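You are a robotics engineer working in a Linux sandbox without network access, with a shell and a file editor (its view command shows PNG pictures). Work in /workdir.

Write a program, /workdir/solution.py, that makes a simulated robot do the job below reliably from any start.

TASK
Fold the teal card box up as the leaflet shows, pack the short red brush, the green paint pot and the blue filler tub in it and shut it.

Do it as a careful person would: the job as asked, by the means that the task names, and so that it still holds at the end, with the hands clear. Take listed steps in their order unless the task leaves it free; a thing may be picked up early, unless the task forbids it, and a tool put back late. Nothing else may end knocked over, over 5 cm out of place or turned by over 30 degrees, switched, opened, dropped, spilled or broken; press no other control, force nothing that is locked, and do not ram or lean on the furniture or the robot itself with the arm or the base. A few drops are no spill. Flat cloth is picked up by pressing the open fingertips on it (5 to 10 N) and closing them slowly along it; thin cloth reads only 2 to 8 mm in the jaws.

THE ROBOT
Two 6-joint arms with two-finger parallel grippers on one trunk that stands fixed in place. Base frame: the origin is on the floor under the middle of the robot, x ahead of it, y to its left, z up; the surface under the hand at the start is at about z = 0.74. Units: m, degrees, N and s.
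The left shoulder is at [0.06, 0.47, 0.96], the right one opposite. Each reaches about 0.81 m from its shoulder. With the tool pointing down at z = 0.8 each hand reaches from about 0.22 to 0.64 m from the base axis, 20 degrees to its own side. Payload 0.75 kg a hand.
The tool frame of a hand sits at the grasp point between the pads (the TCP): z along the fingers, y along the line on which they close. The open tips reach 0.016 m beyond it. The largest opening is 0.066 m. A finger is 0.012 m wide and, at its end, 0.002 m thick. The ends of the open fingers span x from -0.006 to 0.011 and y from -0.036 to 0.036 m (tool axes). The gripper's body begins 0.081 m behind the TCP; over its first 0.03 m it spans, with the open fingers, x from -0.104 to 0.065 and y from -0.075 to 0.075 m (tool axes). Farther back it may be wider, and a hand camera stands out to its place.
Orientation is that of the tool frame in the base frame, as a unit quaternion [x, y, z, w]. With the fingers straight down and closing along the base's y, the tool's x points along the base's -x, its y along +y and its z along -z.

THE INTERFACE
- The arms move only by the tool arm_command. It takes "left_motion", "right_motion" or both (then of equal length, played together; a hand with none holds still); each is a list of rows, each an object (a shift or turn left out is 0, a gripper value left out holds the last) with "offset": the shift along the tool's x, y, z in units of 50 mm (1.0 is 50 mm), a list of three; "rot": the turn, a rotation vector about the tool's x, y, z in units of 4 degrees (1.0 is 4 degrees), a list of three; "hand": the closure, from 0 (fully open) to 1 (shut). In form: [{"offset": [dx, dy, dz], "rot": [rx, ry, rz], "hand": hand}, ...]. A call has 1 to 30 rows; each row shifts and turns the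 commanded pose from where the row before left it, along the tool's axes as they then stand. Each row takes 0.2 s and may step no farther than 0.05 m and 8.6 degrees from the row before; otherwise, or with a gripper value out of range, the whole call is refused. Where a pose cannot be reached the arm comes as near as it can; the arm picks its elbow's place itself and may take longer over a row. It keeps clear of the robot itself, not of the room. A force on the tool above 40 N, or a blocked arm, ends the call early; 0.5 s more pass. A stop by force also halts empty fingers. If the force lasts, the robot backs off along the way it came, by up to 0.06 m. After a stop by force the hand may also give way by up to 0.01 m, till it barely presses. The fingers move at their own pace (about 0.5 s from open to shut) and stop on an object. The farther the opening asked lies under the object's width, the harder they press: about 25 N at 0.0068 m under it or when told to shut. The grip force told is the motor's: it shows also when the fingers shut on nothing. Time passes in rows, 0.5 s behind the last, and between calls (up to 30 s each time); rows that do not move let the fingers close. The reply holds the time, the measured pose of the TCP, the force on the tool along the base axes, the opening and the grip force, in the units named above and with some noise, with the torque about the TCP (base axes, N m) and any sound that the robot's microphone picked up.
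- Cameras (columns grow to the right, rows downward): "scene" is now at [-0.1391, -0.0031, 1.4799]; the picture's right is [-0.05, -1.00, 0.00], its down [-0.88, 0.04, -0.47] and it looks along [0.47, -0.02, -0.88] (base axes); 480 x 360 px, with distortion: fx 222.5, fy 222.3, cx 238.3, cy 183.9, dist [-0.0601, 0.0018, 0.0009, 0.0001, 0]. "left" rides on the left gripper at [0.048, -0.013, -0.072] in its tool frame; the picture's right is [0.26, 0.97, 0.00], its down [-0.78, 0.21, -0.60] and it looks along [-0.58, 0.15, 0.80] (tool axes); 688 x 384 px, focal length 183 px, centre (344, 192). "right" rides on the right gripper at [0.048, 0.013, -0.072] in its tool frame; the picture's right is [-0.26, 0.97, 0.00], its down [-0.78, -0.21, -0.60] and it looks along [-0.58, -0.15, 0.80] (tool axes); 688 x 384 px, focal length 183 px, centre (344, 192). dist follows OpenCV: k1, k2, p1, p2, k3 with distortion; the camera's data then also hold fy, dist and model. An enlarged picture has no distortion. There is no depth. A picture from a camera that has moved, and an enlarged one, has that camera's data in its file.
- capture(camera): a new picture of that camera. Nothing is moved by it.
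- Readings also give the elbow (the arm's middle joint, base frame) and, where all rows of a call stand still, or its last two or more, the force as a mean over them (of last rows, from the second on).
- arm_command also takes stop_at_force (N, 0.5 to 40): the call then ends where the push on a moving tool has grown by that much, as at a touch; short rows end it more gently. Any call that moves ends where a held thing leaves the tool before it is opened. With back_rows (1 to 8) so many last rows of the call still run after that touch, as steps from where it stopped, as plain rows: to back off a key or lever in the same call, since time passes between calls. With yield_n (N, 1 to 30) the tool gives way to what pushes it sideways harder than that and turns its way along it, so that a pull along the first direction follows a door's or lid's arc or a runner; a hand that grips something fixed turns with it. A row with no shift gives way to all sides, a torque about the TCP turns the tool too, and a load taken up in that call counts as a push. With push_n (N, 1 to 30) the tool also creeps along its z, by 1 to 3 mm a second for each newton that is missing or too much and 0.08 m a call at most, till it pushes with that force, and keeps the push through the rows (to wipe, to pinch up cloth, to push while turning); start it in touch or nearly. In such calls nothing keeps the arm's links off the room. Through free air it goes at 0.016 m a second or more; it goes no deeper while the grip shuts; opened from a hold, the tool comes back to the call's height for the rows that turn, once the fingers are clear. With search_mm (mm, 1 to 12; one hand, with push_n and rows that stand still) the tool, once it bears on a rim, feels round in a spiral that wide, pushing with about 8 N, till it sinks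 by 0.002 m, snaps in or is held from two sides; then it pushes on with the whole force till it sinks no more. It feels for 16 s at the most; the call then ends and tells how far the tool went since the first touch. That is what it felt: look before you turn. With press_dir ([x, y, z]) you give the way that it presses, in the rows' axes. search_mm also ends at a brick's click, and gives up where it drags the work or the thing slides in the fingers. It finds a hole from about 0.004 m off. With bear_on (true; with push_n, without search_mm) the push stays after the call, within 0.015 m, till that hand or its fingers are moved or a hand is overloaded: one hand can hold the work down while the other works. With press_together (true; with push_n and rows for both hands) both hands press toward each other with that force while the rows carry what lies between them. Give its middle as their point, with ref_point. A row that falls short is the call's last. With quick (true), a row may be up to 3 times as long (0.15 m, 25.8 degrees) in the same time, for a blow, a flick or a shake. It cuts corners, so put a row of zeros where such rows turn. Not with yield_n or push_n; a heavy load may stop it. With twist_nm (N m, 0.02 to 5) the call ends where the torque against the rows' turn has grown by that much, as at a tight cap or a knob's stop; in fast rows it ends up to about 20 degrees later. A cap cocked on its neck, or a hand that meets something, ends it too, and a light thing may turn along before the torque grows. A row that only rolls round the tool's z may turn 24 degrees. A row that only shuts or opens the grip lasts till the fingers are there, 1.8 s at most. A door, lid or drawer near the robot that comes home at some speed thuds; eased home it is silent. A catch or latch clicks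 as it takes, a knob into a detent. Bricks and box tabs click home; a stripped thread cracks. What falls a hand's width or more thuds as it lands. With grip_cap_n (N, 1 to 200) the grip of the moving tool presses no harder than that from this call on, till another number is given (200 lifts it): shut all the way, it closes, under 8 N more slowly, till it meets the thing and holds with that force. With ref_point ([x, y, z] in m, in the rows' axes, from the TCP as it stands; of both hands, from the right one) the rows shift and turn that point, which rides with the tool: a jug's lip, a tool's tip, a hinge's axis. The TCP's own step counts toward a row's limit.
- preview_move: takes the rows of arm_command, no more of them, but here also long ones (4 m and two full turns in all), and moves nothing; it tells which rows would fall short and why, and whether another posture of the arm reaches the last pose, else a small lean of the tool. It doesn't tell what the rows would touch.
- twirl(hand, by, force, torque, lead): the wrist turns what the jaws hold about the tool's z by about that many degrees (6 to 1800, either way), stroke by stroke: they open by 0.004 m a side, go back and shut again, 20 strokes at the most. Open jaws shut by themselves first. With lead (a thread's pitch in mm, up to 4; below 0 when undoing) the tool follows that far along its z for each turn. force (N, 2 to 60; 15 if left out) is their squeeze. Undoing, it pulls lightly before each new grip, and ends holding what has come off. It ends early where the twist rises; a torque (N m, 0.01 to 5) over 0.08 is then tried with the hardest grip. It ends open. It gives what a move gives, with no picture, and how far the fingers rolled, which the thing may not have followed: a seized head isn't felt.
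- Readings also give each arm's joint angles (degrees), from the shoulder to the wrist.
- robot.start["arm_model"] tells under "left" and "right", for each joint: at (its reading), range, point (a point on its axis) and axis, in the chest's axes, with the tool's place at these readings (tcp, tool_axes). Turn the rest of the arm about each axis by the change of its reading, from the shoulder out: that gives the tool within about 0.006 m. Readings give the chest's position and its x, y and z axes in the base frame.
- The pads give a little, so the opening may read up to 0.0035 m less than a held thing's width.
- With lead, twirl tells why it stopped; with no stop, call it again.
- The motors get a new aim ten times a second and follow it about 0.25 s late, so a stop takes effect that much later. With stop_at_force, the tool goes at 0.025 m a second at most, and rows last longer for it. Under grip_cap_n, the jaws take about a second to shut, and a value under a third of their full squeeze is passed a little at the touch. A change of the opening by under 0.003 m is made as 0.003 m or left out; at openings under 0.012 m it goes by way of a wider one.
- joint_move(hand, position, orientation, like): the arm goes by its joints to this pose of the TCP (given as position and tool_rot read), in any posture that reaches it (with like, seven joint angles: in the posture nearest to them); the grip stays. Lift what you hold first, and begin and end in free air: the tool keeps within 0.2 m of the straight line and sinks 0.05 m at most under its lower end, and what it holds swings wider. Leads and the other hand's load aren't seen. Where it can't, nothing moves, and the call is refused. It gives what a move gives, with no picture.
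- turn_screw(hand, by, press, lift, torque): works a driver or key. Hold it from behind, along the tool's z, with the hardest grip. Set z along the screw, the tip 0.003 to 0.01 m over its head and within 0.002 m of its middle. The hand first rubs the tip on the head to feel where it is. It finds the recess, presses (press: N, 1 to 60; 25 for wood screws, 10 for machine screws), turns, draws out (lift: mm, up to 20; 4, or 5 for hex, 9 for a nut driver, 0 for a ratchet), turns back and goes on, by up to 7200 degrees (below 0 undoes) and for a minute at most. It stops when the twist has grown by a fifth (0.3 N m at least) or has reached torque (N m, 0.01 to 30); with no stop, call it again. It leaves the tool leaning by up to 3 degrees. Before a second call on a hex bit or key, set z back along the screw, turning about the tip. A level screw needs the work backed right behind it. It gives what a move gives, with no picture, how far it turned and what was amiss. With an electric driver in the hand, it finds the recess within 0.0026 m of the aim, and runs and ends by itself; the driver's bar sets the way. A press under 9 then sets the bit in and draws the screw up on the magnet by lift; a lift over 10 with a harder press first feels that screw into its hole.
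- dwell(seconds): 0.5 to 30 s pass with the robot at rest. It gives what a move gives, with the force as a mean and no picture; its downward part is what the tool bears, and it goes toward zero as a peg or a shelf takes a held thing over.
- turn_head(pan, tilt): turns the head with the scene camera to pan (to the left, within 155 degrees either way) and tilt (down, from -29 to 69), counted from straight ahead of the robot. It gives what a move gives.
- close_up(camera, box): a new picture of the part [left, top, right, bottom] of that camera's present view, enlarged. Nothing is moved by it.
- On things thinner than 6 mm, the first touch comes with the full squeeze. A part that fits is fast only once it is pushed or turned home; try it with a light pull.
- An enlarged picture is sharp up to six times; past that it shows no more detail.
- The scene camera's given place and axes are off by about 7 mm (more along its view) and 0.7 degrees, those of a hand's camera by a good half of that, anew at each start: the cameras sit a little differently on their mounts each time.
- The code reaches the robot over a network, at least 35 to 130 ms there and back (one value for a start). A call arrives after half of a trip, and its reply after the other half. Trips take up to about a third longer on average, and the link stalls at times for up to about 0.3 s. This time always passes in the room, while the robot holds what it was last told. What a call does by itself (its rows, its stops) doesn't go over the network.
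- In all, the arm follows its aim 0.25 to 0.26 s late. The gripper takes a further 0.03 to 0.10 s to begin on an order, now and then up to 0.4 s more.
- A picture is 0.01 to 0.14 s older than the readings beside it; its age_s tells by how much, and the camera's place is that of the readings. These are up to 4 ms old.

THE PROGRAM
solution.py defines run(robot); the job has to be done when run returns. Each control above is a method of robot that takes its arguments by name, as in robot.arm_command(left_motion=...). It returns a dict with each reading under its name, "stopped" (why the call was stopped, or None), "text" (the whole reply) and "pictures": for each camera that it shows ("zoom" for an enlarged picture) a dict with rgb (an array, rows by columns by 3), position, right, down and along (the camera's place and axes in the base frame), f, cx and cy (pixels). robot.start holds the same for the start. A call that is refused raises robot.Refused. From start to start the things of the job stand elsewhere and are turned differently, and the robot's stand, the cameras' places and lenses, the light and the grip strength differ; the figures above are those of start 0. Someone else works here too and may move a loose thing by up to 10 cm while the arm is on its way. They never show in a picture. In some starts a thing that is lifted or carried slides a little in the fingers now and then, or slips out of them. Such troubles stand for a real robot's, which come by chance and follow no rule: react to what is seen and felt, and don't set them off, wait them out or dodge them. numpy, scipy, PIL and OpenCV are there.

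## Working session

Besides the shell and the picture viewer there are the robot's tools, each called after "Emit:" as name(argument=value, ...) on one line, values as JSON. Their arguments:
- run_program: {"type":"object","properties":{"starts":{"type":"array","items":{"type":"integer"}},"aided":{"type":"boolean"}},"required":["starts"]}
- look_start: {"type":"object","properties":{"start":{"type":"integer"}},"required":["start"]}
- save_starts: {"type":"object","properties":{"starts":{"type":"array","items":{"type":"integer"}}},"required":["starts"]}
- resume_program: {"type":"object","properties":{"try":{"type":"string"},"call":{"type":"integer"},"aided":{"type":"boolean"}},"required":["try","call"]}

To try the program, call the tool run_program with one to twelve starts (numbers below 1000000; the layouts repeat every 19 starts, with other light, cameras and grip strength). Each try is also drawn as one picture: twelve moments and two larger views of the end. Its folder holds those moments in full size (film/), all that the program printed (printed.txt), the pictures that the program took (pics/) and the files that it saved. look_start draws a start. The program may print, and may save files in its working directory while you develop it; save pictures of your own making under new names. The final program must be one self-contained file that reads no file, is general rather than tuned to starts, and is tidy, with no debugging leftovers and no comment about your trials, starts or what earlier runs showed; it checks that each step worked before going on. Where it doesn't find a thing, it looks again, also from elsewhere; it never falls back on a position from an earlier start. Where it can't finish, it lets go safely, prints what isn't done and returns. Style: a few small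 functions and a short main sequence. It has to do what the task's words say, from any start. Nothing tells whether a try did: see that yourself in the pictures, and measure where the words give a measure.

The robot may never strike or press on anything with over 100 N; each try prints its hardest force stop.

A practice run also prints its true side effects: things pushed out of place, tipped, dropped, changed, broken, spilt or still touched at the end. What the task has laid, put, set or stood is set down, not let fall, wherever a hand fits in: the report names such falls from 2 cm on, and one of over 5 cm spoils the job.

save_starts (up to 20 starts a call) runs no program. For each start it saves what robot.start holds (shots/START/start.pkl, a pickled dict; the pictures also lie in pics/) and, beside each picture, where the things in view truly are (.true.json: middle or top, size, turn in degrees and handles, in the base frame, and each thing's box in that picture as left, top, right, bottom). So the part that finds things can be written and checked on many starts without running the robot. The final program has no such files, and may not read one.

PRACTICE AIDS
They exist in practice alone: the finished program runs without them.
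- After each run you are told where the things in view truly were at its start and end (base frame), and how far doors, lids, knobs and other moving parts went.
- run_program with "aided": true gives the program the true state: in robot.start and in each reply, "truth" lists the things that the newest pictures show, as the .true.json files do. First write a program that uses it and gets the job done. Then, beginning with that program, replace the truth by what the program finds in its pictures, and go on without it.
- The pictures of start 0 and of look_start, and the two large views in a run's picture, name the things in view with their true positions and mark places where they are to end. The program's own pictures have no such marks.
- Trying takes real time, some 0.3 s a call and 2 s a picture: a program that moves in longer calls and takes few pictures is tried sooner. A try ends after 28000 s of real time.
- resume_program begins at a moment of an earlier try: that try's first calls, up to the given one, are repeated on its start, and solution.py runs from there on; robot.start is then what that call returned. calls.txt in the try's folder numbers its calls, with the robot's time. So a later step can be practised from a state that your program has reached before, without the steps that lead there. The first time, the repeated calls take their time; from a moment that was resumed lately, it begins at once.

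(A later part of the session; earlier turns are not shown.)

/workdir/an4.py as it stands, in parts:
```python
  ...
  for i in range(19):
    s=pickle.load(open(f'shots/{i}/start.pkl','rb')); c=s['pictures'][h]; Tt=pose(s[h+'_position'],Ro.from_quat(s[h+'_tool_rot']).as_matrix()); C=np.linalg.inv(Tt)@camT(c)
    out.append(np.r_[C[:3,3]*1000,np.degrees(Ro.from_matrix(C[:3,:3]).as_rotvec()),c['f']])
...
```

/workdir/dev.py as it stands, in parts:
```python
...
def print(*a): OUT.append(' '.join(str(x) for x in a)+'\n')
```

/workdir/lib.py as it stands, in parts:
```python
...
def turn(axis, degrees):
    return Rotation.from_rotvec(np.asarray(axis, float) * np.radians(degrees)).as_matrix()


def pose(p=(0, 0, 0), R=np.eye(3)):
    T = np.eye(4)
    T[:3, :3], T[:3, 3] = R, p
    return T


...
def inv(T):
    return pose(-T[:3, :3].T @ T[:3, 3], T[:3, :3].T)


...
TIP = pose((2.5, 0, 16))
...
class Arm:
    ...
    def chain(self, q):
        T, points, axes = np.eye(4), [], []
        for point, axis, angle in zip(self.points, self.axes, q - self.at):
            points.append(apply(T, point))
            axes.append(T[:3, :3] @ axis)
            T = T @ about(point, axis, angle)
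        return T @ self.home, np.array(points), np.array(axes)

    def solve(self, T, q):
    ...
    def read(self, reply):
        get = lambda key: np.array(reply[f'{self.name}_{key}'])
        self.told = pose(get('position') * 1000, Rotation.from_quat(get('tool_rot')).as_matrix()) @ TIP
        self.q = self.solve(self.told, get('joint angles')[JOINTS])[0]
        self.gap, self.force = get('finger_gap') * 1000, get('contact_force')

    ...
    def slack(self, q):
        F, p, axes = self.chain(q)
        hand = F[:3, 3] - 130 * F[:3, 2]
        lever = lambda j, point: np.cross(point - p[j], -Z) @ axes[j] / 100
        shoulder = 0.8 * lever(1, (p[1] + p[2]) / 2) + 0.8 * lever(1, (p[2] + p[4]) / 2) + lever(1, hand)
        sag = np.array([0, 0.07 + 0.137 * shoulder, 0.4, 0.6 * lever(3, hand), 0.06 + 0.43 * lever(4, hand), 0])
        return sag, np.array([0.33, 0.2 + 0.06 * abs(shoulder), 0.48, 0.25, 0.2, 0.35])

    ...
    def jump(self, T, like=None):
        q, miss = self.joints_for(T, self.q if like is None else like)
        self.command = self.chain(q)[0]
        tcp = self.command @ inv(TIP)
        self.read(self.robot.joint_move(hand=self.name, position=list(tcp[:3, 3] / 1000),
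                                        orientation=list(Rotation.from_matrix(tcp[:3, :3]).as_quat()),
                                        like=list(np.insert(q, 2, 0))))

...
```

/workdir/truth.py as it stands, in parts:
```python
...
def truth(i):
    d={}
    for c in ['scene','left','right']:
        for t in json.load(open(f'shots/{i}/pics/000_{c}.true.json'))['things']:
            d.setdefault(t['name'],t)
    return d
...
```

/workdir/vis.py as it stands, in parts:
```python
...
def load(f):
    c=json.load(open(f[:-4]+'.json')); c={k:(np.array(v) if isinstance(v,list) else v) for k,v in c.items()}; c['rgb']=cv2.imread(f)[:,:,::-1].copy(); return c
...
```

```bash
cd /workdir && cat dev.py mk o v && cat exp/e6.py
```

```text
# ================= dev helpers
import pickle
np.set_printoptions(precision=1,suppress=True,linewidth=200)
class Rec:
    def __init__(s,robot): s.r=robot; s.start=robot.start; s.Refused=robot.Refused; s.log=[]; s.truth={t['name']:t for t in robot.start.get('truth',[])}; s.n=0; s.tag=''
    def __getattr__(s,f):
        def g(**k):
            r=getattr(s.r,f)(**k); s.n+=1
            for c,p in r.get('pictures',{}).items(): cv2.imwrite(f'p{s.n:03d}_{c}_{s.tag}.jpg',p['rgb'][:,:,::-1],[1,92])
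            if r.get('truth'): s.truth.update({t['name']:t for t in r['truth']}); s.fresh=[t['name'] for t in r['truth']]
            d={a:b for a,b in r.items() if a!='pictures'}; d['pictures']={c:{a:b for a,b in p.items() if a!='rgb'} for c,p in r.get('pictures',{}).items()}
            s.log.append((s.n,f,k,d))
            if r.get('stopped'): print('STOPPED',s.n,r['stopped'])
            extra=[l for l in r.get('text','').split('\n') if not l.startswith(('left_','right_','time_s','chest','head pan')) and 'joints allow' not in l and 'stops so far' not in l]
            if extra and f not in('capture','close_up'): print('TEXT',s.n,' '.join(extra)[:300])
            return r
        return g
    def save(s): pickle.dump((s.start,s.log),open('log.pkl','wb'))
SHORT={'left side':'LS','right side':'RS','left front ear':'LF','right front ear':'RF','front wall':'F','wall top':'T','inner wall':'I','left back ear':'LB','right back ear':'RB','back wall':'B','lid':'L','left lid wing':'LW','right lid wing':'RW','lid flap':'FL'}
class Dev:
    def __init__(s,robot):
        s.robot=Rec(robot); s.L=Arm(s.robot,'left'); s.R=Arm(s.robot,'right'); s.arms=[s.L,s.R]; s.track=[]
    def true_box(s):
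        b=s.robot.truth['teal card box']; return pose([b['centre'][0]*1000,b['centre'][1]*1000,TABLE],turn(Z,b['yaw']+180))
    def play(s,paths,gaps={},**kw):
        n=max(len(p) for p in paths.values())
        for i in range(0,n,30):
            rows={}
            for a,p in paths.items():
                p=list(p)+[p[-1]]*(n-len(p)); g=gaps.get(a); g=list(g)+[g[-1]]*(n-len(g)) if isinstance(g,(list,np.ndarray)) else [g]*n
                rows[a.name+'_motion']=a.rows(p[i:i+30],g[i:i+30])
            r=s.robot.arm_command(**rows,**kw)
            for a in s.arms:
                a.read(r)
                if r['stopped']: a.command=a.told
        for a,p in paths.items():
            s.track.append((a.name,a.q,a.solve(a.command,a.q)[0],a.lead.copy(),gap_between(p[-1],a.T)))
    def go(s,a,*Ts,gap=None,step=25,swing=6,**kw):
        A=a.T; path=[]
        for T in Ts: path+=line(A,T,step,swing); A=T
        s.play({a:path},{a:gap},**kw)
        return gap_between(A,a.T)
    def snap(s,tag,P=(0,0,20),w=50):
        s.robot.tag=tag; u,v=s.scene.pixel(apply(s.B,P))
        s.robot.close_up(camera='scene',box=[int(u-w),int(v-w*.75),int(u+w),int(v+w*.75)])
        t=s.robot.truth; b=t['teal card box']
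        print(f'[{s.robot.n}]',tag,'box',np.array(b['centre'])*1000,b['yaw'],b.get('tilt'),' '.join(f"{v}={t['teal card box '+k]['now']:.0f}" for k,v in SHORT.items() if 'teal card box '+k in s.robot.fresh and abs(t['teal card box '+k]['now'])>.5))
    def setup(s):
        for a,y in ((s.L,420),(s.R,-480)): a.jump(aim([300,y,950],-Z,Y))
        s.robot.turn_head(pan=0,tilt=58)
        s.scene=Picture(s.robot.capture(camera='scene')['pictures']['scene']); s.B=s.true_box()
        for a,sg in ((s.R,-1),(s.L,1)):
            for i,(p,tilt,yaw) in enumerate([((0,30*sg,60),(0,0),0),((40,30*sg,90),(20,0),50),((0,50*sg,90),(25,-20),-50),((0,20*sg,90),(10,20),0)]):
                T=s.B@pose(p,turn([-sg*tilt[0],tilt[1],0],1)@turn(Z,yaw)@aim([0,0,0],-Z,Y)[:3,:3])
                s.go(a,T,gap=66)
                if i==0: a.find_mount()
                a.calibrate(s.B)
            print(a.error)
            s.go(a,aim([300,sg*300,900],-Z,Y))
def run(robot):
    d=Dev(robot)
    try: experiment(d)
    except Exception:
        import traceback; print(traceback.format_exc()[-900:])
    finally:
        d.robot.save(); pickle.dump(d.track,open('track.pkl','wb'))
        open('out.txt','w').write(''.join(OUT))
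OUT=[]
def print(*a): OUT.append(' '.join(str(x) for x in a)+'\n')
#!/bin/bash
cat lib.py dev.py exp/$1.py > solution.py; python3 -m py_compile solution.py
#!/bin/bash
cat $(ls -d runs/* | tail -1)/out.txt
#!/usr/bin/env python3
import sys,glob,os
from mont import mont
run=sorted(glob.glob('runs/*'),key=os.path.getmtime)[-1] if sys.argv[1]=='last' else sorted(glob.glob(f'runs/{sys.argv[1]}*'))[-1]
fs=[]
for p in sys.argv[4:]: fs+=sorted(glob.glob(f'{run}/p*{p}*.jpg'))
mont(fs,int(sys.argv[2]),'pics/m.png',float(sys.argv[3])); print(run,len(fs))
def experiment(d):
    d.setup(); L,R,B=d.L,d.R,d.B
    T=aim([330,-370,TABLE],-Z,Y)
    d.go(R,pose([0,0,80])@T,gap=0); d.go(R,pose([0,0,15])@T)
    def rep(tag,e): q=R.solve(R.command,R.q)[0]; print(tag,e,'z',round(R.T[2,3]-TABLE,1),R.force,'dq',((R.q-q)*10).round(0))
    for o in ([0,0,8],[0,0,4],[0,0,2],[0,0,0],[0,0,-2],[0,0,-4],[0,0,-8],[0,0,-12],[0,0,-16],[0,0,-20],[4,0,-20],[8,0,-20],[-4,0,-20],[0,4,-20],[0,8,-20],[0,-4,-20],[0,0,-20],[0,0,-10],[0,0,-4],[0,0,0],[0,0,4]):
        t=pose(o)@T; d.play({R:[t]*3}); rep(o,gap_between(t,R.T))
    d.go(R,pose([0,0,80])@T)
    V=-20
    def tool(u,z,tilt,gap):
        c=np.array([np.cos(np.radians(tilt)),0,np.sin(np.radians(tilt))])
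        return B@aim(np.array([u,V,z])+c*gap/2,[c[2],0,-c[0]],-c)
    P=(100,V,20)
    print(d.go(R,tool(70,60,-2.5,66),gap=66)); R.calibrate(B)
    print(d.go(R,tool(70,15,-2.5,66),step=10))
    print(d.go(R,tool(70,-8,-2.5,66),step=3),R.force); d.snap('down',P,35); R.picture()
    print(d.go(R,tool(70,-8,-2.5,61),gap=59),R.force,R.gap); d.snap('pinch',P,35); R.picture()
    print(d.go(R,tool(70,-8,5,60),swing=2),R.force,R.gap); d.snap('lift5',P,35); R.picture()
    d.robot.dwell(seconds=5); d.snap('wait',P,35)
    print(d.go(R,tool(70,-8,12,59),gap=56,swing=2),R.force,R.gap); d.snap('lift12',P,35); R.picture()
    print(d.go(R,tool(70,-8,20,57),gap=53,swing=2),R.force,R.gap); d.snap('lift20',P,35); R.picture()
    print(d.go(R,tool(70,-8,28,54),gap=50,swing=2),R.force,R.gap); d.snap('lift28',P,35); R.picture()
    print(d.go(R,tool(73,-4,25,42),gap=42,swing=2),R.force,R.gap); d.snap('g42',P,35); R.picture()
    print(d.go(R,tool(78,3,10,28),gap=28,swing=2),R.force,R.gap); d.snap('g28',P,35)
    print(d.go(R,tool(80,8,0,15),gap=15,swing=2),R.force,R.gap); d.snap('g15',P,35)
    def grip(a,r=20): return B@about([86.5,0,1.4],-Y,a-90)@aim([86.5,V,r],-Z,-X)
    for top in (90,110,130):
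        print(d.go(R,grip(90),gap=15))
        print(d.go(R,grip(90),gap=0),R.force,R.gap)
        print(d.go(R,grip(top),gap=0,swing=4),R.force,R.gap); d.snap(f'top{top}',P,35)
        print(d.go(R,grip(90),gap=66,swing=4),R.force,R.gap); d.snap(f'free',P,35)
    d.go(R,pose([0,0,80])@grip(90)); d.snap('up',P,35)
    d.robot.dwell(seconds=30); d.snap('wait',P,35)
```

View /workdir/start0/pics/000_scene.png

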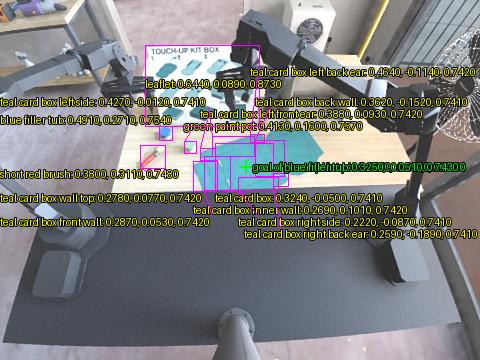

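```bash
cd /workdir && cat truth.py && python3 truth.py | head -60; ls pics runs; python3 -c "
import json
t=json.load(open('start0/pics/000_scene.true.json')) if __import__('os').path.exists('start0/pics/000_scene.true.json') else None
print(t)
"; ls shots/0 shots/0/pics
```

```text
import json,glob,numpy as np,pickle
def truth(i):
    d={}
    for c in ['scene','left','right']:
        for t in json.load(open(f'shots/{i}/pics/000_{c}.true.json'))['things']:
            d.setdefault(t['name'],t)
    return d
if __name__=='__main__':
  names=set()
  for i in range(19):
    d=truth(i); names|=set(d)
    s=pickle.load(open(f'shots/{i}/start.pkl','rb'))
    b=d['teal card box']
    print(i,b['centre'],b['size'],b['yaw'],d['teal card box inside']['size'],'|',*[(n.split()[-1],d[n]['centre'][:2],d[n]['yaw']) for n in ['short red brush','green paint pot','blue filler tub','leaflet'] if n in d], s['head pan, tilt'], s['chest position'])
  print(names)
  for i in range(19):
    d=truth(i)
    print([d[n]['size'] for n in ['short red brush','green paint pot','blue filler tub','leaflet'] if n in d])
0 [0.324, -0.05, 0.741] [0.173, 0.173, 0.003] -160.0 [0.146, 0.136] | ('brush', [0.38, 0.311], -38.0) ('pot', [0.413, 0.16], 0.0) ('tub', [0.491, 0.271], 42.0) ('leaflet', [0.644, 0.089], -90.0) [-2.6, 62.2] [-0.0002, 0.0001, 0.96]
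1 [0.436, -0.287, 0.741] [0.173, 0.173, 0.003] 176.0 [0.146, 0.136] | ('brush', [0.428, 0.09], -137.0) ('pot', [0.549, -0.044], 83.0) ('tub', [0.458, -0.015], -176.0) [-2.9, 39.3] [0.0, 0.0002, 0.9599]
2 [0.371, -0.213, 0.741] [0.173, 0.173, 0.003] -176.0 [0.146, 0.136] | ('brush', [0.313, 0.047], -13.0) ('pot', [0.49, -0.018], 178.0) ('tub', [0.442, 0.051], -75.0) ('leaflet', [0.651, 0.003], -98.0) [7.6, 55.2] [-0.0001, -0.0001, 0.96]
3 [0.482, -0.206, 0.741] [0.173, 0.173, 0.003] 152.0 [0.146, 0.136] | ('brush', [0.455, 0.165], 23.0) ('pot', [0.558, 0.084], 127.0) ('tub', [0.55, 0.297], -21.0) [9.6, 59.0] [-0.0, -0.0, 0.9599]
4 [0.339, -0.049, 0.741] [0.173, 0.173, 0.003] 148.0 [0.146, 0.136] | ('brush', [0.298, 0.301], -28.0) ('pot', [0.284, 0.169], 60.0) ('tub', [0.436, 0.267], -103.0) [8.5, 54.6] [-0.0003, 0.0002, 0.96]
5 [0.285, -0.249, 0.741] [0.173, 0.173, 0.003] 161.0 [0.146, 0.136] | ('brush', [0.331, 0.039], 95.0) ('pot', [0.342, 0.218], 57.0) ('tub', [0.415, 0.049], 125.0) ('leaflet', [0.606, -0.036], -91.0) [6.5, 58.0] [-0.0001, -0.0001, 0.9601]
6 [0.381, -0.209, 0.741] [0.173, 0.173, 0.003] -172.0 [0.146, 0.136] | ('brush', [0.418, 0.025], -34.0) ('pot', [0.315, 0.193], 33.0) ('tub', [0.469, 0.218], -37.0) [6.6, 56.1] [-0.0001, -0.0003, 0.96]
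7 [0.323, -0.21, 0.741] [0.173, 0.173, 0.003] -164.0 [0.146, 0.136] | ('brush', [0.359, 0.228], 42.0) ('pot', [0.399, 0.072], 161.0) ('tub', [0.319, 0.057], -85.0) [4.6, 67.5] [0.0, -0.0001, 0.9602]
8 [0.401, -0.11, 0.741] [0.173, 0.173, 0.003] 158.0 [0.146, 0.136] | ('brush', [0.446, 0.276], 110.0) ('pot', [0.55, 0.143], -6.0) ('tub', [0.322, 0.141], 46.0) [7.4, 55.1] [0.0, 0.0, 0.9601]
9 [0.323, -0.25, 0.741] [0.173, 0.173, 0.003] 159.0 [0.146, 0.136] | ('brush', [0.339, 0.183], -23.0) ('pot', [0.348, 0.07], -71.0) ('tub', [0.343, -0.007], -70.0) ('leaflet', [0.592, -0.037], -91.0) [3.9, 55.9] [-0.0, -0.0, 0.9599]
10 [0.355, -0.221, 0.741] [0.173, 0.173, 0.003] -177.0 [0.146, 0.136] | ('brush', [0.45, 0.161], 87.0) ('pot', [0.294, 0.062], 168.0) ('tub', [0.485, 0.038], -136.0) [8.3, 57.0] [-0.0, 0.0001, 0.96]
11 [0.326, -0.176, 0.741] [0.173, 0.173, 0.003] -176.0 [0.146, 0.136] | ('brush', [0.307, 0.168], -147.0) ('pot', [0.398, 0.083], 74.0) ('tub', [0.35, 0.255], -4.0) ('leaflet', [0.621, 0.101], -85.0) [10.6, 58.3] [-0.0, -0.0001, 0.9601]
12 [0.364, -0.127, 0.741] [0.173, 0.173, 0.003] 154.0 [0.146, 0.136] | ('brush', [0.439, 0.121], -178.0) ('pot', [0.318, 0.134], 29.0) ('tub', [0.498, 0.192], -92.0) [-13.5, 59.4] [-0.0002, -0.0, 0.9601]
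13 [0.373, -0.129, 0.741] [0.173, 0.173, 0.003] 176.0 [0.146, 0.136] | ('brush', [0.351, 0.24], -40.0) ('pot', [0.451, 0.106], -49.0) ('tub', [0.454, 0.214], 169.0) ('leaflet', [0.628, 0.066], -84.0) [22.4, 54.7] [-0.0, 0.0, 0.96]
14 [0.42, -0.146, 0.741] [0.173, 0.173, 0.003] 179.0 [0.146, 0.136] | ('brush', [0.347, 0.243], 152.0) ('pot', [0.54, 0.153], 14.0) ('tub', [0.32, 0.125], -90.0) [-10.9, 61.8] [0.0001, 0.0, 0.9601]
15 [0.304, -0.222, 0.741] [0.173, 0.173, 0.003] -180.0 [0.146, 0.136] | ('brush', [0.445, 0.223], -140.0) ('pot', [0.389, 0.054], -138.0) ('tub', [0.291, 0.141], -22.0) ('leaflet', [0.626, -0.48], 90.0) [-5.1, 53.8] [0.0, -0.0, 0.96]
16 [0.342, -0.238, 0.741] [0.173, 0.173, 0.003] 147.0 [0.146, 0.136] | ('brush', [0.292, 0.065], 132.0) ('pot', [0.444, 0.054], 99.0) ('tub', [0.436, 0.201], -65.0) ('leaflet', [0.644, 0.006], -85.0) [-0.1, 51.4] [-0.0002, 0.0001, 0.9599]
17 [0.345, -0.006, 0.741] [0.173, 0.173, 0.003] 164.0 [0.146, 0.136] | ('brush', [0.398, 0.197], -150.0) ('pot', [0.378, 0.315], 104.0) ('tub', [0.299, 0.372], -104.0) ('leaflet', [0.592, 0.241], -86.0) [14.1, 55.4] [0.0001, 0.0001, 0.9601]
18 [0.347, -0.2, 0.741] [0.173, 0.173, 0.003] -166.0 [0.146, 0.136] | ('brush', [0.348, 0.285], -93.0) ('pot', [0.447, 0.266], 2.0) ('tub', [0.388, 0.102], 6.0) ('leaflet', [0.633, 0.082], -88.0) [-2.3, 56.6] [0.0001, -0.0, 0.9601]
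{'teal card box left front ear', 'teal card box lid', 'teal card box back wall', 'teal card box right back ear', 'teal card box right front ear', 'teal card box right side', 'teal card box', 'teal card box left back ear', 'teal card box right lid wing', 'teal card box inner wall', 'teal card box front wall', 'green paint pot', 'teal card box wall top', 'short red brush', 'leaflet', 'teal card box left lid wing', 'teal card box inside', 'blue filler tub', 'teal card box left side'}
[[0.119, 0.024, 0.017], [0.042, 0.042, 0.034], [0.05, 0.05, 0.028], [0.42, 0.193, 0.265]]
[[0.119, 0.024, 0.017], [0.042, 0.042, 0.034], [0.05, 0.05, 0.028]]
[[0.119, 0.024, 0.017], [0.042, 0.042, 0.034], [0.05, 0.05, 0.028], [0.42, 0.193, 0.265]]
[[0.119, 0.024, 0.017], [0.042, 0.042, 0.034], [0.05, 0.05, 0.028]]
[[0.119, 0.024, 0.017], [0.042, 0.042, 0.034], [0.05, 0.05, 0.028]]
[[0.119, 0.024, 0.017], [0.042, 0.042, 0.034], [0.05, 0.05, 0.028], [0.42, 0.193, 0.265]]
[[0.119, 0.024, 0.017], [0.042, 0.042, 0.034], [0.05, 0.05, 0.028]]
[[0.119, 0.024, 0.017], [0.042, 0.042, 0.034], [0.05, 0.05, 0.028]]
[[0.119, 0.024, 0.017], [0.042, 0.042, 0.034], [0.05, 0.05, 0.028]]
[[0.119, 0.024, 0.017], [0.042, 0.042, 0.034], [0.05, 0.05, 0.028], [0.42, 0.193, 0.265]]
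[[0.119, 0.024, 0.017], [0.042, 0.042, 0.034], [0.05, 0.05, 0.028]]
[[0.119, 0.024, 0.017], [0.042, 0.042, 0.034], [0.05, 0.05, 0.028], [0.42, 0.193, 0.265]]
[[0.119, 0.024, 0.017], [0.042, 0.042, 0.034], [0.05, 0.05, 0.028]]
[[0.119, 0.024, 0.017], [0.042, 0.042, 0.034], [0.05, 0.05, 0.028], [0.42, 0.193, 0.265]]
[[0.119, 0.024, 0.017], [0.042, 0.042, 0.034], [0.05, 0.05, 0.028]]
[[0.119, 0.024, 0.017], [0.042, 0.042, 0.034], [0.05, 0.05, 0.028], [0.42, 0.193, 0.265]]
[[0.119, 0.024, 0.017], [0.042, 0.042, 0.034], [0.05, 0.05, 0.028], [0.42, 0.193, 0.265]]
[[0.119, 0.024, 0.017], [0.042, 0.042, 0.034], [0.05, 0.05, 0.028], [0.42, 0.193, 0.265]]
[[0.119, 0.024, 0.017], [0.042, 0.042, 0.034], [0.05, 0.05, 0.028], [0.42, 0.193, 0.265]]
pics:
all.png
leaf.png
leaf2.png
m.png
m_left.png
m_right.png
rect.png
rect_raw.png

runs:
002_start0
003_start14
004_start10
004_start11
005_start0
006_start0
007_start0
008_start1
008_start15
008_start9
009_start0
010_start17
None
shots/0:
pics
start.pkl

shots/0/pics:
000_left.json
000_left.png
000_left.true.json
000_right.json
000_right.png
000_right.true.json
000_scene.json
000_scene.png
000_scene.true.json
```

View /workdir/pics/leaf2.png

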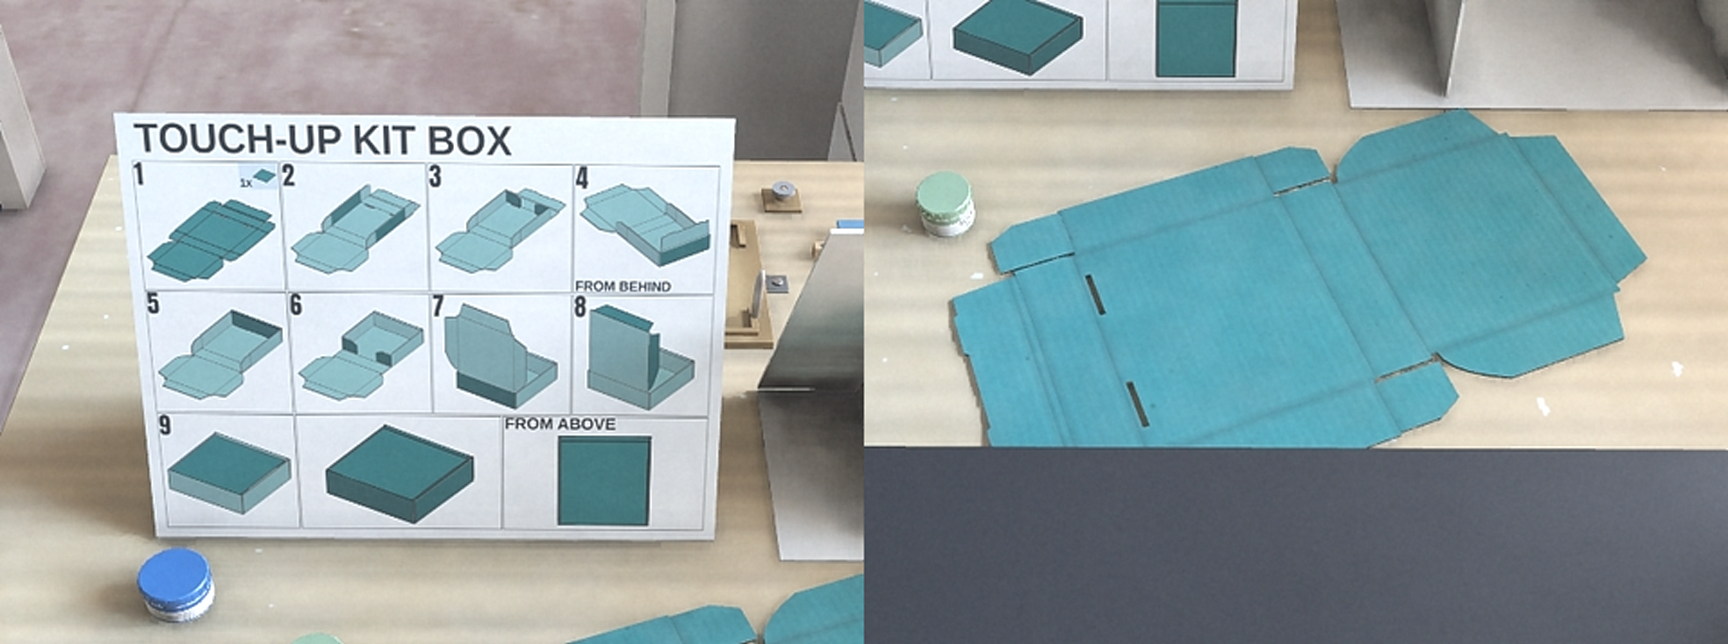

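```bash
cd /workdir && python3 -c "
from truth import truth
for k,v in truth(0).items(): print({a:b for a,b in v.items() if a!='box'})
"; nproc; free -g; python3 -c "import mujoco" ; pip list 2>/dev/null | head -50
```

```text
{'name': 'teal card box', 'centre': [0.324, -0.05, 0.741], 'size': [0.173, 0.173, 0.003], 'yaw': -160.0, 'tilt': 0, 'foot_top_z': [0.74, 0.743]}
{'name': 'short red brush', 'centre': [0.38, 0.311, 0.748], 'size': [0.119, 0.024, 0.017], 'yaw': -38.0, 'tilt': 0, 'foot_top_z': [0.74, 0.757]}
{'name': 'teal card box inside', 'top': [0.325, -0.051, 0.743], 'size': [0.146, 0.136], 'yaw': -160.0}
{'name': 'green paint pot', 'centre': [0.413, 0.16, 0.757], 'size': [0.042, 0.042, 0.034], 'yaw': 0.0, 'tilt': 0, 'foot_top_z': [0.74, 0.774]}
{'name': 'blue filler tub', 'centre': [0.491, 0.271, 0.754], 'size': [0.05, 0.05, 0.028], 'yaw': 42.0, 'tilt': 0, 'foot_top_z': [0.74, 0.768]}
{'name': 'teal card box left front ear', 'centre': [0.388, 0.093, 0.742], 'handles': [[0.372, 0.11, 0.742]], 'moves': 'turns', 'axis': [0.94, 0.34, 0.0], 'pivot': [0.399, 0.066, 0.742], 'now': -0.0, 'shut_open': [90.0, 0.0]}
{'name': 'teal card box inner wall', 'centre': [0.269, 0.101, 0.742], 'handles': [[0.264, 0.114, 0.742]], 'moves': 'turns', 'axis': [0.94, 0.34, 0.0], 'pivot': [0.277, 0.08, 0.742], 'now': -0.0, 'shut_open': [90.0, 0.0]}
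{'name': 'teal card box wall top', 'centre': [0.278, 0.077, 0.742], 'moves': 'turns', 'axis': [0.94, 0.34, 0.0], 'pivot': [0.279, 0.074, 0.742], 'now': -0.0, 'shut_open': [90.0, 0.0]}
{'name': 'teal card box right side', 'centre': [0.222, -0.087, 0.741], 'moves': 'turns', 'axis': [-0.34, 0.94, 0.0], 'pivot': [0.243, -0.079, 0.741], 'now': 0.0, 'shut_open': [90.0, 0.0]}
{'name': 'leaflet', 'centre': [0.644, 0.089, 0.873], 'size': [0.42, 0.193, 0.265], 'yaw': -90.0, 'tilt': 0, 'foot_top_z': [0.74, 1.005]}
{'name': 'teal card box front wall', 'centre': [0.287, 0.053, 0.742], 'moves': 'turns', 'axis': [0.94, 0.34, 0.0], 'pivot': [0.294, 0.032, 0.741], 'now': 0.0, 'shut_open': [90.0, 0.0]}
{'name': 'teal card box back wall', 'centre': [0.362, -0.152, 0.741], 'moves': 'turns', 'axis': [-0.94, -0.34, 0.0], 'pivot': [0.354, -0.131, 0.741], 'now': 0.0, 'shut_open': [90.0, 0.0]}
{'name': 'teal card box right front ear', 'centre': [0.183, 0.018, 0.742], 'handles': [[0.18, 0.04, 0.742]], 'moves': 'turns', 'axis': [0.94, 0.34, 0.0], 'pivot': [0.193, -0.009, 0.741], 'now': 0.0, 'shut_open': [90.0, 0.0]}
{'name': 'teal card box right back ear', 'centre': [0.259, -0.189, 0.741], 'handles': [[0.27, -0.206, 0.741]], 'moves': 'turns', 'axis': [-0.94, -0.34, 0.0], 'pivot': [0.25, -0.166, 0.741], 'now': 0.0, 'shut_open': [90.0, 0.0]}
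{'name': 'teal card box left side', 'centre': [0.427, -0.012, 0.741], 'moves': 'turns', 'axis': [0.34, -0.94, 0.0], 'pivot': [0.405, -0.02, 0.741], 'now': 0.0, 'shut_open': [90.0, 0.0]}
{'name': 'teal card box left back ear', 'centre': [0.464, -0.114, 0.742], 'handles': [[0.462, -0.135, 0.742]], 'moves': 'turns', 'axis': [-0.94, -0.34, 0.0], 'pivot': [0.456, -0.09, 0.741], 'now': 0.0, 'shut_open': [90.0, 0.0]}
2
               total        used        free      shared  buff/cache   available
Mem:               3           0           3           0           0           3
Swap:              0           0           0
```

```bash
cd /workdir && python3 -c "import mujoco; print(mujoco.__version__)"; cat exp/e7.py; ls runs/010_start17 | head -30; cat an7.py | head -40
```

```text
3.10.0
def experiment(d):
    L,R=d.L,d.R; rec=[]
    L.jump(aim([300,420,950],-Z,Y))
    for T in (aim([440,-250,TABLE],-Z,Y),aim([380,-100,TABLE],[.2,.6,-1],X),aim([400,-200,TABLE],[.5,-.2,-1],Y)):
        d.go(R,pose([0,0,100])@T,gap=0); d.go(R,pose([0,0,20])@T)
        for z in range(16,-25,-2):
            d.play({R:[pose([0,0,z])@T]*2})
            if R.force[2]>17: break
        q0=R.solve(R.command,R.q)[0]
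        def raw(q):
            c=R.chain(q)[0]; st=inv(R.command@inv(TIP))@c@inv(TIP); R.command=c
            r=d.robot.arm_command(right_motion=[{'offset':list(st[:3,3]/50),'rot':list(rotvec(st[:3,:3])/4)},{},{},{}]); R.read(r)
            if r['stopped']: R.command=R.told
            F,p,a=R.chain(R.q); J=np.vstack([np.cross(a,(F@inv(TIP))[:3,3]-p).T/1000,a.T])
            rec.append((R.q,q,J,np.r_[r['right_contact_force'],r['right_moment']],R.told))
        for j,amp in enumerate((1.6,.6,.6,2,1.2)):
            for s in (.5,1,0,-.5,-1,0): raw(q0+np.eye(6)[j]*amp*s)
        d.go(R,pose([0,0,100])@T)
    pickle.dump(rec,open('k.pkl','wb'))
calls.txt
film
film.png
log.pkl
out.txt
pics
printed.txt
solution.py
track.pkl
import pickle,sys,glob,numpy as np
from lib import *
np.set_printoptions(precision=2,suppress=True,linewidth=200)
rows=[]
for run in sorted(glob.glob('runs/008*')):
  tr=pickle.load(open(run+'/track.pkl','rb')); st,log=pickle.load(open(run+'/log.pkl','rb'))
  rs=[l[3] for l in log if l[1] in('arm_command','dwell')]
  class Rb: start=st
  for h in('left','right'):
    A=Arm(Rb,h); t=[x for x in tr if x[0]==h]
    if len(t)!=len(rs): print(len(t),len(rs)); continue
    for i,((_,q,qc,lead,e),r) in enumerate(zip(t,rs)):
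        if i%6 in(0,4): continue
        F,p,a=A.chain(q); tcp=(F@inv(TIP))[:3,3]; J=np.vstack([np.cross(a,tcp-p).T/1000,a.T])
        sag,play=A.slack(q)
        rows.append((J,q-qc,sag,np.r_[r[h+'_contact_force'],r[h+'_moment']]))
print(len(rows))
for name,fn in (('pinvP',lambda J:np.linalg.pinv(J[:3].T)),('inv3',lambda J:np.c_[np.linalg.inv(J[:3,:3].T),np.zeros((3,3))]),('full',lambda J:np.linalg.inv(J.T)[:3]),
                *[(f'w{w}',lambda J,w=w:np.linalg.solve(J@J.T+np.diag([0,0,0,1,1,1])*w,J)[:3]) for w in (.01,.1,1,10)]):
    A=np.vstack([np.c_[fn(J)*e,fn(J)*s] for J,e,s,W in rows]); b=np.concatenate([W[:3] for J,e,s,W in rows])
    x=np.linalg.lstsq(A,b,rcond=None)[0]; print(name,x[:6]*57.3,x[6:]*57.3,np.std(A@x-b),np.std(b))
```

```bash
cd /workdir && cat > an8.py <<'E'
import pickle,sys,glob,numpy as np
from lib import *
np.set_printoptions(precision=2,suppress=True,linewidth=200)
def replay(run,h):
    st,log=pickle.load(open(run+'/log.pkl','rb'))
    class Rb: start=st
    A=Arm(Rb,h); cmd=A.told@inv(TIP); out=[]
    for n,f,k,r in log:
        if f=='joint_move' and k['hand']==h: cmd=pose(np.array(k['position'])*1000,Rotation.from_quat(k['orientation']).as_matrix())
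        if f=='arm_command':
            for row in k.get(h+'_motion',[]): cmd=cmd@pose(np.array(row.get('offset',[0,0,0]))*50,turn(row.get('rot',[0,0,0]),4))
        if h+'_position' in r:
            A.read(r)
            if r.get('stopped'): cmd=A.told@inv(TIP)
            if f=='arm_command' and h+'_motion' in k:
                qc=A.solve(cmd@TIP,A.q)[0]; F,p,a=A.chain(A.q); tcp=(F@inv(TIP))[:3,3]; J=np.vstack([np.cross(a,tcp-p).T/1000,a.T])
                out.append((n,A.q,qc,J,np.r_[r[h+'_contact_force'],r[h+'_moment']],A.slack(A.q)[0],A.told))
    return out
if __name__=='__main__':
  o=replay('runs/010_start17','right')
  for n,q,qc,J,W,sag,T in o[::1]:
    if 20<n<60: print(n,T[:3,3].round(1),'dq',q-qc,'tau',J.T@W,W[:3].round(0))
E
python3 an8.py
```

```text
21 [ 443.3 -245.5  739.6] dq [-0.8  -1.55  0.03  0.72  1.   -0.56] tau [-1.59 -7.47 -1.88 -0.44  1.42 -0.02] [-2. -6. 20.]
22 [ 443.3 -245.4  739.7] dq [-1.59 -1.55  0.02  0.72  1.02 -0.55] tau [-2.68 -6.24  0.31 -0.68  2.09  0.09] [ -6. -10.  19.]
23 [ 443.2 -245.4  739.6] dq [-0.01 -1.49 -0.08  0.8   1.16 -0.52] tau [-0.64 -6.81  0.74 -0.23  2.58 -0.03] [-11.  -8.  21.]
24 [ 443.1 -245.4  739.5] dq [ 0.59 -1.48 -0.07  1.39  1.17 -1.01] tau [ 0.77 -6.46 -0.82  0.29  1.64 -0.  ] [-7. -2. 18.]
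25 [ 443.1 -245.6  739.4] dq [ 1.46 -1.5  -0.01  1.17  1.08 -0.56] tau [ 1.41 -7.9  -1.57  0.27  1.84 -0.26] [-7. -1. 22.]
26 [ 443.1 -245.4  739.5] dq [-0.15 -1.58  0.13  1.23  0.87 -0.73] tau [-0.42 -8.13 -2.12  0.09  1.51  0.09] [-4. -3. 22.]
27 [ 443.2 -245.4  739.5] dq [-0.16 -1.86  0.1   1.23  0.88 -0.74] tau [-0.7  -8.12 -0.54  0.08  2.29  0.13] [-9. -6. 24.]
28 [ 443.2 -245.5  739.5] dq [-0.1  -2.07 -0.1   1.03  1.2  -0.64] tau [-0.4  -8.02  1.59  0.08  3.47  0.12] [-15. -10.  26.]
29 [ 443.2 -245.5  739.5] dq [-0.14 -1.49 -0.05  1.17  1.12 -1.02] tau [-0.03 -7.67 -0.48  0.02  2.36 -0.1 ] [-8. -5. 23.]
30 [ 443.2 -245.5  739.5] dq [-0.14 -1.19 -0.05  1.17  1.12 -1.02] tau [-0.54 -6.85  0.21 -0.2   2.28 -0.06] [-9. -7. 21.]
31 [ 443.2 -245.5  739.5] dq [-0.14 -0.89 -0.05  1.17  1.12 -1.02] tau [-0.44 -6.06 -0.74 -0.14  1.73 -0.07] [-5. -4. 18.]
32 [ 443.2 -245.5  739.5] dq [-0.14 -1.49 -0.05  1.17  1.12 -0.9 ] tau [-0.48 -7.29 -0.82 -0.17  2.08 -0.03] [-6. -5. 21.]
33 [ 443.2 -245.5  739.5] dq [-0.17 -1.45 -0.45  1.25  1.27 -0.99] tau [-0.49 -7.99 -1.19 -0.18  1.96 -0.07] [-6. -5. 23.]
34 [ 443.2 -245.4  739.6] dq [-0.13 -1.63 -0.38  1.16  0.73 -0.88] tau [-0.79 -7.8  -1.37 -0.2   1.59 -0.04] [-6. -6. 21.]
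35 [ 443.1 -245.5  739.6] dq [-0.11 -1.56  0.07  1.09  0.97 -0.82] tau [-0.29 -6.23  1.21 -0.08  2.66 -0.1 ] [-12.  -8.  20.]
36 [ 443.2 -245.5  739.5] dq [-0.14 -1.49  0.25  1.17  1.12 -0.9 ] tau [-0.07 -6.01  0.89 -0.03  2.55 -0.01] [-10.  -6.  20.]
37 [ 443.3 -245.5  739.5] dq [-0.17 -1.43  0.43  1.25  1.28 -0.99] tau [-0.06 -5.51  3.2  -0.06  3.78 -0.03] [-16. -10.  21.]
38 [ 443.2 -245.5  739.5] dq [-0.14 -1.49 -0.05  1.17  1.12 -0.9 ] tau [-0.06 -8.18 -2.21  0.01  1.51 -0.04] [-4. -3. 22.]
39 [ 443.1 -245.5  739.4] dq [-0.35 -1.48 -0.04  0.75  1.13 -0.84] tau [-0.24 -7.5  -0.8  -0.12  2.   -0.06] [-7. -5. 22.]
40 [ 443.1 -245.6  739.4] dq [-0.55 -1.48 -0.04  0.34  1.15 -0.88] tau [-1.02 -7.44 -0.05 -0.49  2.35 -0.15] [-8. -8. 22.]
41 [ 443.2 -245.5  739.5] dq [-0.22 -1.48 -0.07  1.39  1.17 -0.68] tau [-0.47 -7.16 -1.58  0.03  1.56  0.05] [-4. -4. 20.]
42 [ 443.4 -245.4  739.6] dq [ 0.06 -1.49 -0.08  1.58  1.12 -0.75] tau [-0.15 -7.62 -0.9   0.2   2.07  0.12] [-7. -4. 22.]
43 [ 443.4 -245.3  739.7] dq [ 0.22 -1.53 -0.02  2.14  1.02 -0.85] tau [ 0.26 -5.65  0.69  0.42  2.38  0.19] [-10.  -4.  18.]
44 [ 443.4 -245.4  739.6] dq [ 0.01 -1.52 -0.02  0.73  1.03 -0.89] tau [-0.77 -6.59 -0.24 -0.42  1.98 -0.2 ] [-7. -7. 20.]
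45 [ 443.2 -245.4  739.6] dq [-0.09 -1.47 -0.12  1.03  0.62 -0.98] tau [-0.76 -5.73  0.4  -0.39  1.99 -0.14] [-8. -7. 18.]
46 [ 443.2 -245.4  739.6] dq [-0.07 -1.4  -0.27  0.97  0.26 -0.91] tau [-0.39 -5.6   0.02 -0.15  1.7  -0.05] [-7. -5. 17.]
47 [ 443.4 -245.4  739.5] dq [-0.12 -1.39 -0.26  1.11  1.39 -0.96] tau [-0.47 -8.07 -2.06 -0.17  1.56 -0.06] [-4. -4. 22.]
48 [ 443.4 -245.3  739.5] dq [-0.09 -1.43 -0.18  1.03  1.84 -0.86] tau [-0.92 -8.68 -1.59 -0.26  2.12 -0.08] [-5. -6. 24.]
49 [ 443.4 -245.3  739.5] dq [-0.06 -1.48 -0.09  0.95  2.29 -0.78] tau [-0.66 -8.33 -0.19 -0.24  2.98 -0.13] [-9. -7. 26.]
50 [ 443.4 -245.3  739.5] dq [-0.06 -1.48 -0.09  0.95  1.09 -0.78] tau [-0.45 -8.4  -0.76 -0.23  2.33 -0.13] [-8. -6. 24.]
51 [ 441.8 -244.8  846.9] dq [ 0.1   1.2   0.33  1.42 -0.02 -0.96] tau [ 0.75  2.68  1.66  0.29  0.02 -0.  ] [-1.  1. -6.]
52 [382.6 -97.2 851. ] dq [-0.61  0.62 -0.32  1.14  0.75 -1.52] tau [-0.89  1.03 -2.11 -0.11 -1.31 -0.21] [ 8.  6. -4.]
53 [381.3 -94.6 770. ] dq [-0.06 -0.6   0.59  0.51  0.38  0.19] tau [-0.08 -1.05  1.36 -0.1   0.55  0.04] [-4. -5.  5.]
54 [382.4 -94.5 766.2] dq [ 0.47 -0.55  0.18  1.44  0.45 -1.16] tau [ 0.64 -1.7  -0.35  0.1   0.39  0.03] [-2. -0.  4.]
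55 [383.1 -95.4 763.4] dq [ 0.43 -0.48 -0.22  1.6   0.23 -1.05] tau [-0.31 -1.82 -1.5   0.18 -0.09  0.02] [2. 1. 3.]
56 [381.6 -96.2 760.8] dq [ 0.4  -0.52 -0.07  1.11  0.46 -0.45] tau [ 0.56 -1.69 -0.41  0.28  0.33  0.21] [-2. -0.  4.]
57 [382.  -96.1 759.7] dq [ 0.36 -0.62  0.16  1.09  0.52 -0.61] tau [ 0.68 -1.8  -0.2   0.08  0.44  0.03] [-3. -1.  5.]
58 [382.  -97.  756.3] dq [ 0.2  -0.44  0.23  0.17  0.79  0.24] tau [ 0.84 -0.5   2.07 -0.12  0.85  0.07] [-6. -4.  4.]
59 [384.5 -95.8 756.5] dq [-0.23 -0.6  -0.11  2.11  0.19 -1.75] tau [-0.37 -1.58 -1.17  0.11 -0.05 -0.  ] [1. 0. 3.]
```

```bash
cd /workdir && cat > an9.py <<'E'
from an8 import *
import matplotlib; matplotlib.use('Agg'); import matplotlib.pyplot as plt
o=replay('runs/010_start17','right')
dq=np.array([q-qc for n,q,qc,J,W,sag,T in o]); tau=np.array([J.T@W for n,q,qc,J,W,sag,T in o]); sag=np.array([x[5] for x in o]); n=np.array([x[0] for x in o])
fig,ax=plt.subplots(2,3,figsize=(15,8))
for j in range(6):
    a=ax.flat[j]; a.scatter(dq[:,j],tau[:,j],c=n,s=12); a.grid(); p=np.polyfit(dq[:,j],tau[:,j],1); a.set_title(f'J{j+1} {p}')
plt.savefig('pics/m.png',dpi=70)
print(o[20][1],o[70][1],o[-1][1])
E
python3 an9.py
```

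```text
Traceback (most recent call last):
  File "/workdir/an9.py", line 2, in <module>
    import matplotlib; matplotlib.use('Agg'); import matplotlib.pyplot as plt
    ^^^^^^^^^^^^^^^^^
ModuleNotFoundError: No module named 'matplotlib'
```

View /workdir/pics/m.png

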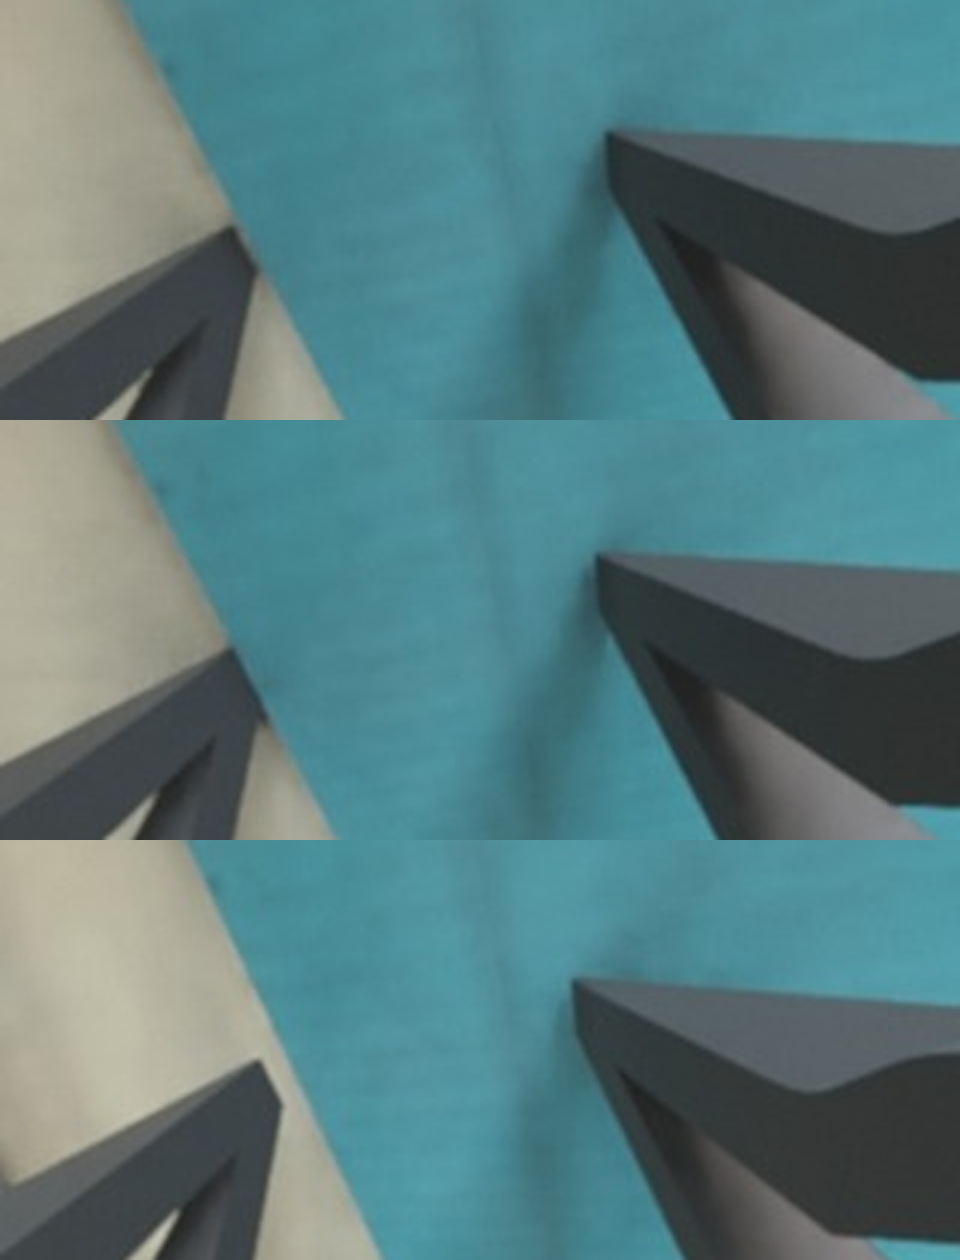

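```bash
cd /workdir && cat > an9.py <<'E'
from an8 import *
o=replay('runs/010_start17','right')
dq=np.array([q-qc for n,q,qc,J,W,sag,T in o]); tau=np.array([J.T@W for n,q,qc,J,W,sag,T in o]); sag=np.array([x[5] for x in o]); n=np.array([x[0] for x in o])
for j in range(6):
    p=np.polyfit(dq[:,j]-sag[:,j],tau[:,j],1); print(j,p,np.std(np.polyval(p,dq[:,j]-sag[:,j])-tau[:,j]),np.corrcoef(dq[:,j]-sag[:,j],tau[:,j])[0,1])
for i in range(len(o)):
    if n[i]>62 and i%2==0: print(n[i],o[i][6][:3,3].round(1),dq[i],tau[i])
print(o[20][1],o[70][1],o[-1][1])
E
python3 an9.py
```

```text
0 [ 1.34 -0.16] 0.3506181363658556 0.8603468967056425
1 [4.24 4.78] 1.0131162098180626 0.9195920666074046
2 [2.22 0.83] 0.9719134950707891 0.6602010800912584
3 [ 0.11 -0.08] 0.19770358770100613 0.3279348424402299
4 [ 2.05 -0.41] 0.5910363613399697 0.797551900262459
5 [ 0.01 -0.01] 0.08066226671904772 0.07965044556282604
64 [382.2 -95.9 745.1] [ 0.37 -0.51 -0.24  0.07  0.54  0.42] [ 0.51 -1.07  0.88 -0.16  0.52 -0.08]
66 [383.2 -94.7 745. ] [ 0.41 -1.   -0.18 -0.33  0.53  1.35] [ 0.38 -3.27 -0.1   0.09  0.7   0.07]
68 [387.8 -94.2 744.9] [-0.53 -1.32 -0.34  0.6   0.38  0.19] [-0.64 -5.09  0.03  0.05  0.49  0.06]
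70 [389.9 -93.9 744.7] [-1.41 -1.46 -0.6  -0.64  0.27  1.27] [-1.61 -5.83  0.5  -0.06  0.29  0.  ]
72 [385.5 -88.8 745. ] [-0.04 -1.32 -0.76  0.17  0.76  0.17] [ 0.69 -4.27 -1.1   0.09  0.8  -0.06]
74 [390.4 -91.7 745.1] [ 0.93 -1.24 -0.87  0.7   0.76 -0.21] [ 1.96 -3.66 -0.64  0.04  1.2  -0.07]
76 [391.9 -91.6 745.3] [-0.67 -1.5  -0.84  2.24  0.44 -1.66] [-0.31 -6.6  -1.84  0.2   0.58 -0.02]
78 [392.5 -91.2 745. ] [-0.68 -1.07 -1.02  2.02  0.46 -1.44] [-1.32 -6.04 -2.82  0.31 -0.04  0.  ]
80 [390.5 -90.9 745.3] [-0.53 -0.62 -0.83  1.83  0.51 -1.18] [-1.3  -2.97 -2.99  0.35 -0.42  0.03]
82 [387.6 -90.3 744.8] [-0.28 -1.29 -1.01  0.88  0.59 -0.22] [-0.86 -4.19 -2.92  0.29  0.02 -0.04]
84 [386.1 -89.4 745.2] [-0.1  -1.38 -0.61  1.05  0.65 -0.38] [ 0.08 -5.81 -1.93  0.32  0.57  0.09]
86 [388.8 -90.  745.3] [-0.23 -1.3  -0.15  1.5   0.3  -0.78] [-0.22 -3.72  0.58  0.03  0.44  0.08]
88 [387.7 -89.9 745.2] [-0.27 -1.3  -0.71  0.24  0.64  0.04] [-0.31 -4.17 -0.48  0.05  0.37 -0.02]
90 [387.5 -89.2 745.2] [-0.2  -1.27 -0.64  2.37  0.61 -1.2 ] [-0.4  -4.41 -1.33  0.3   0.53  0.14]
92 [385.5 -89.4 744.8] [-0.01 -1.36 -0.92  0.07  0.64  0.48] [ 0.11 -4.34 -0.75  0.11  0.55 -0.  ]
94 [387.8 -89.5 744.9] [-0.34 -1.19 -0.99 -0.06  0.33  0.6 ] [-0.66 -5.31 -1.56  0.01  0.13 -0.16]
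96 [388.7 -89.5 745. ] [-0.25 -1.19 -0.88  1.32  0.49 -0.83] [-0.27 -4.39 -1.79  0.06  0.42 -0.15]
98 [391.  -89.7 745.2] [ 0.04 -1.26 -0.94  1.38  0.5  -0.42] [-0.31 -5.27 -2.83  0.33  0.37  0.04]
[30.04 36.7  97.64  0.52 44.44 29.63] [ 42.63  35.26 111.12  82.36  15.87  57.19] [ 42.54  35.39 110.91  83.27  15.34  56.82]
```

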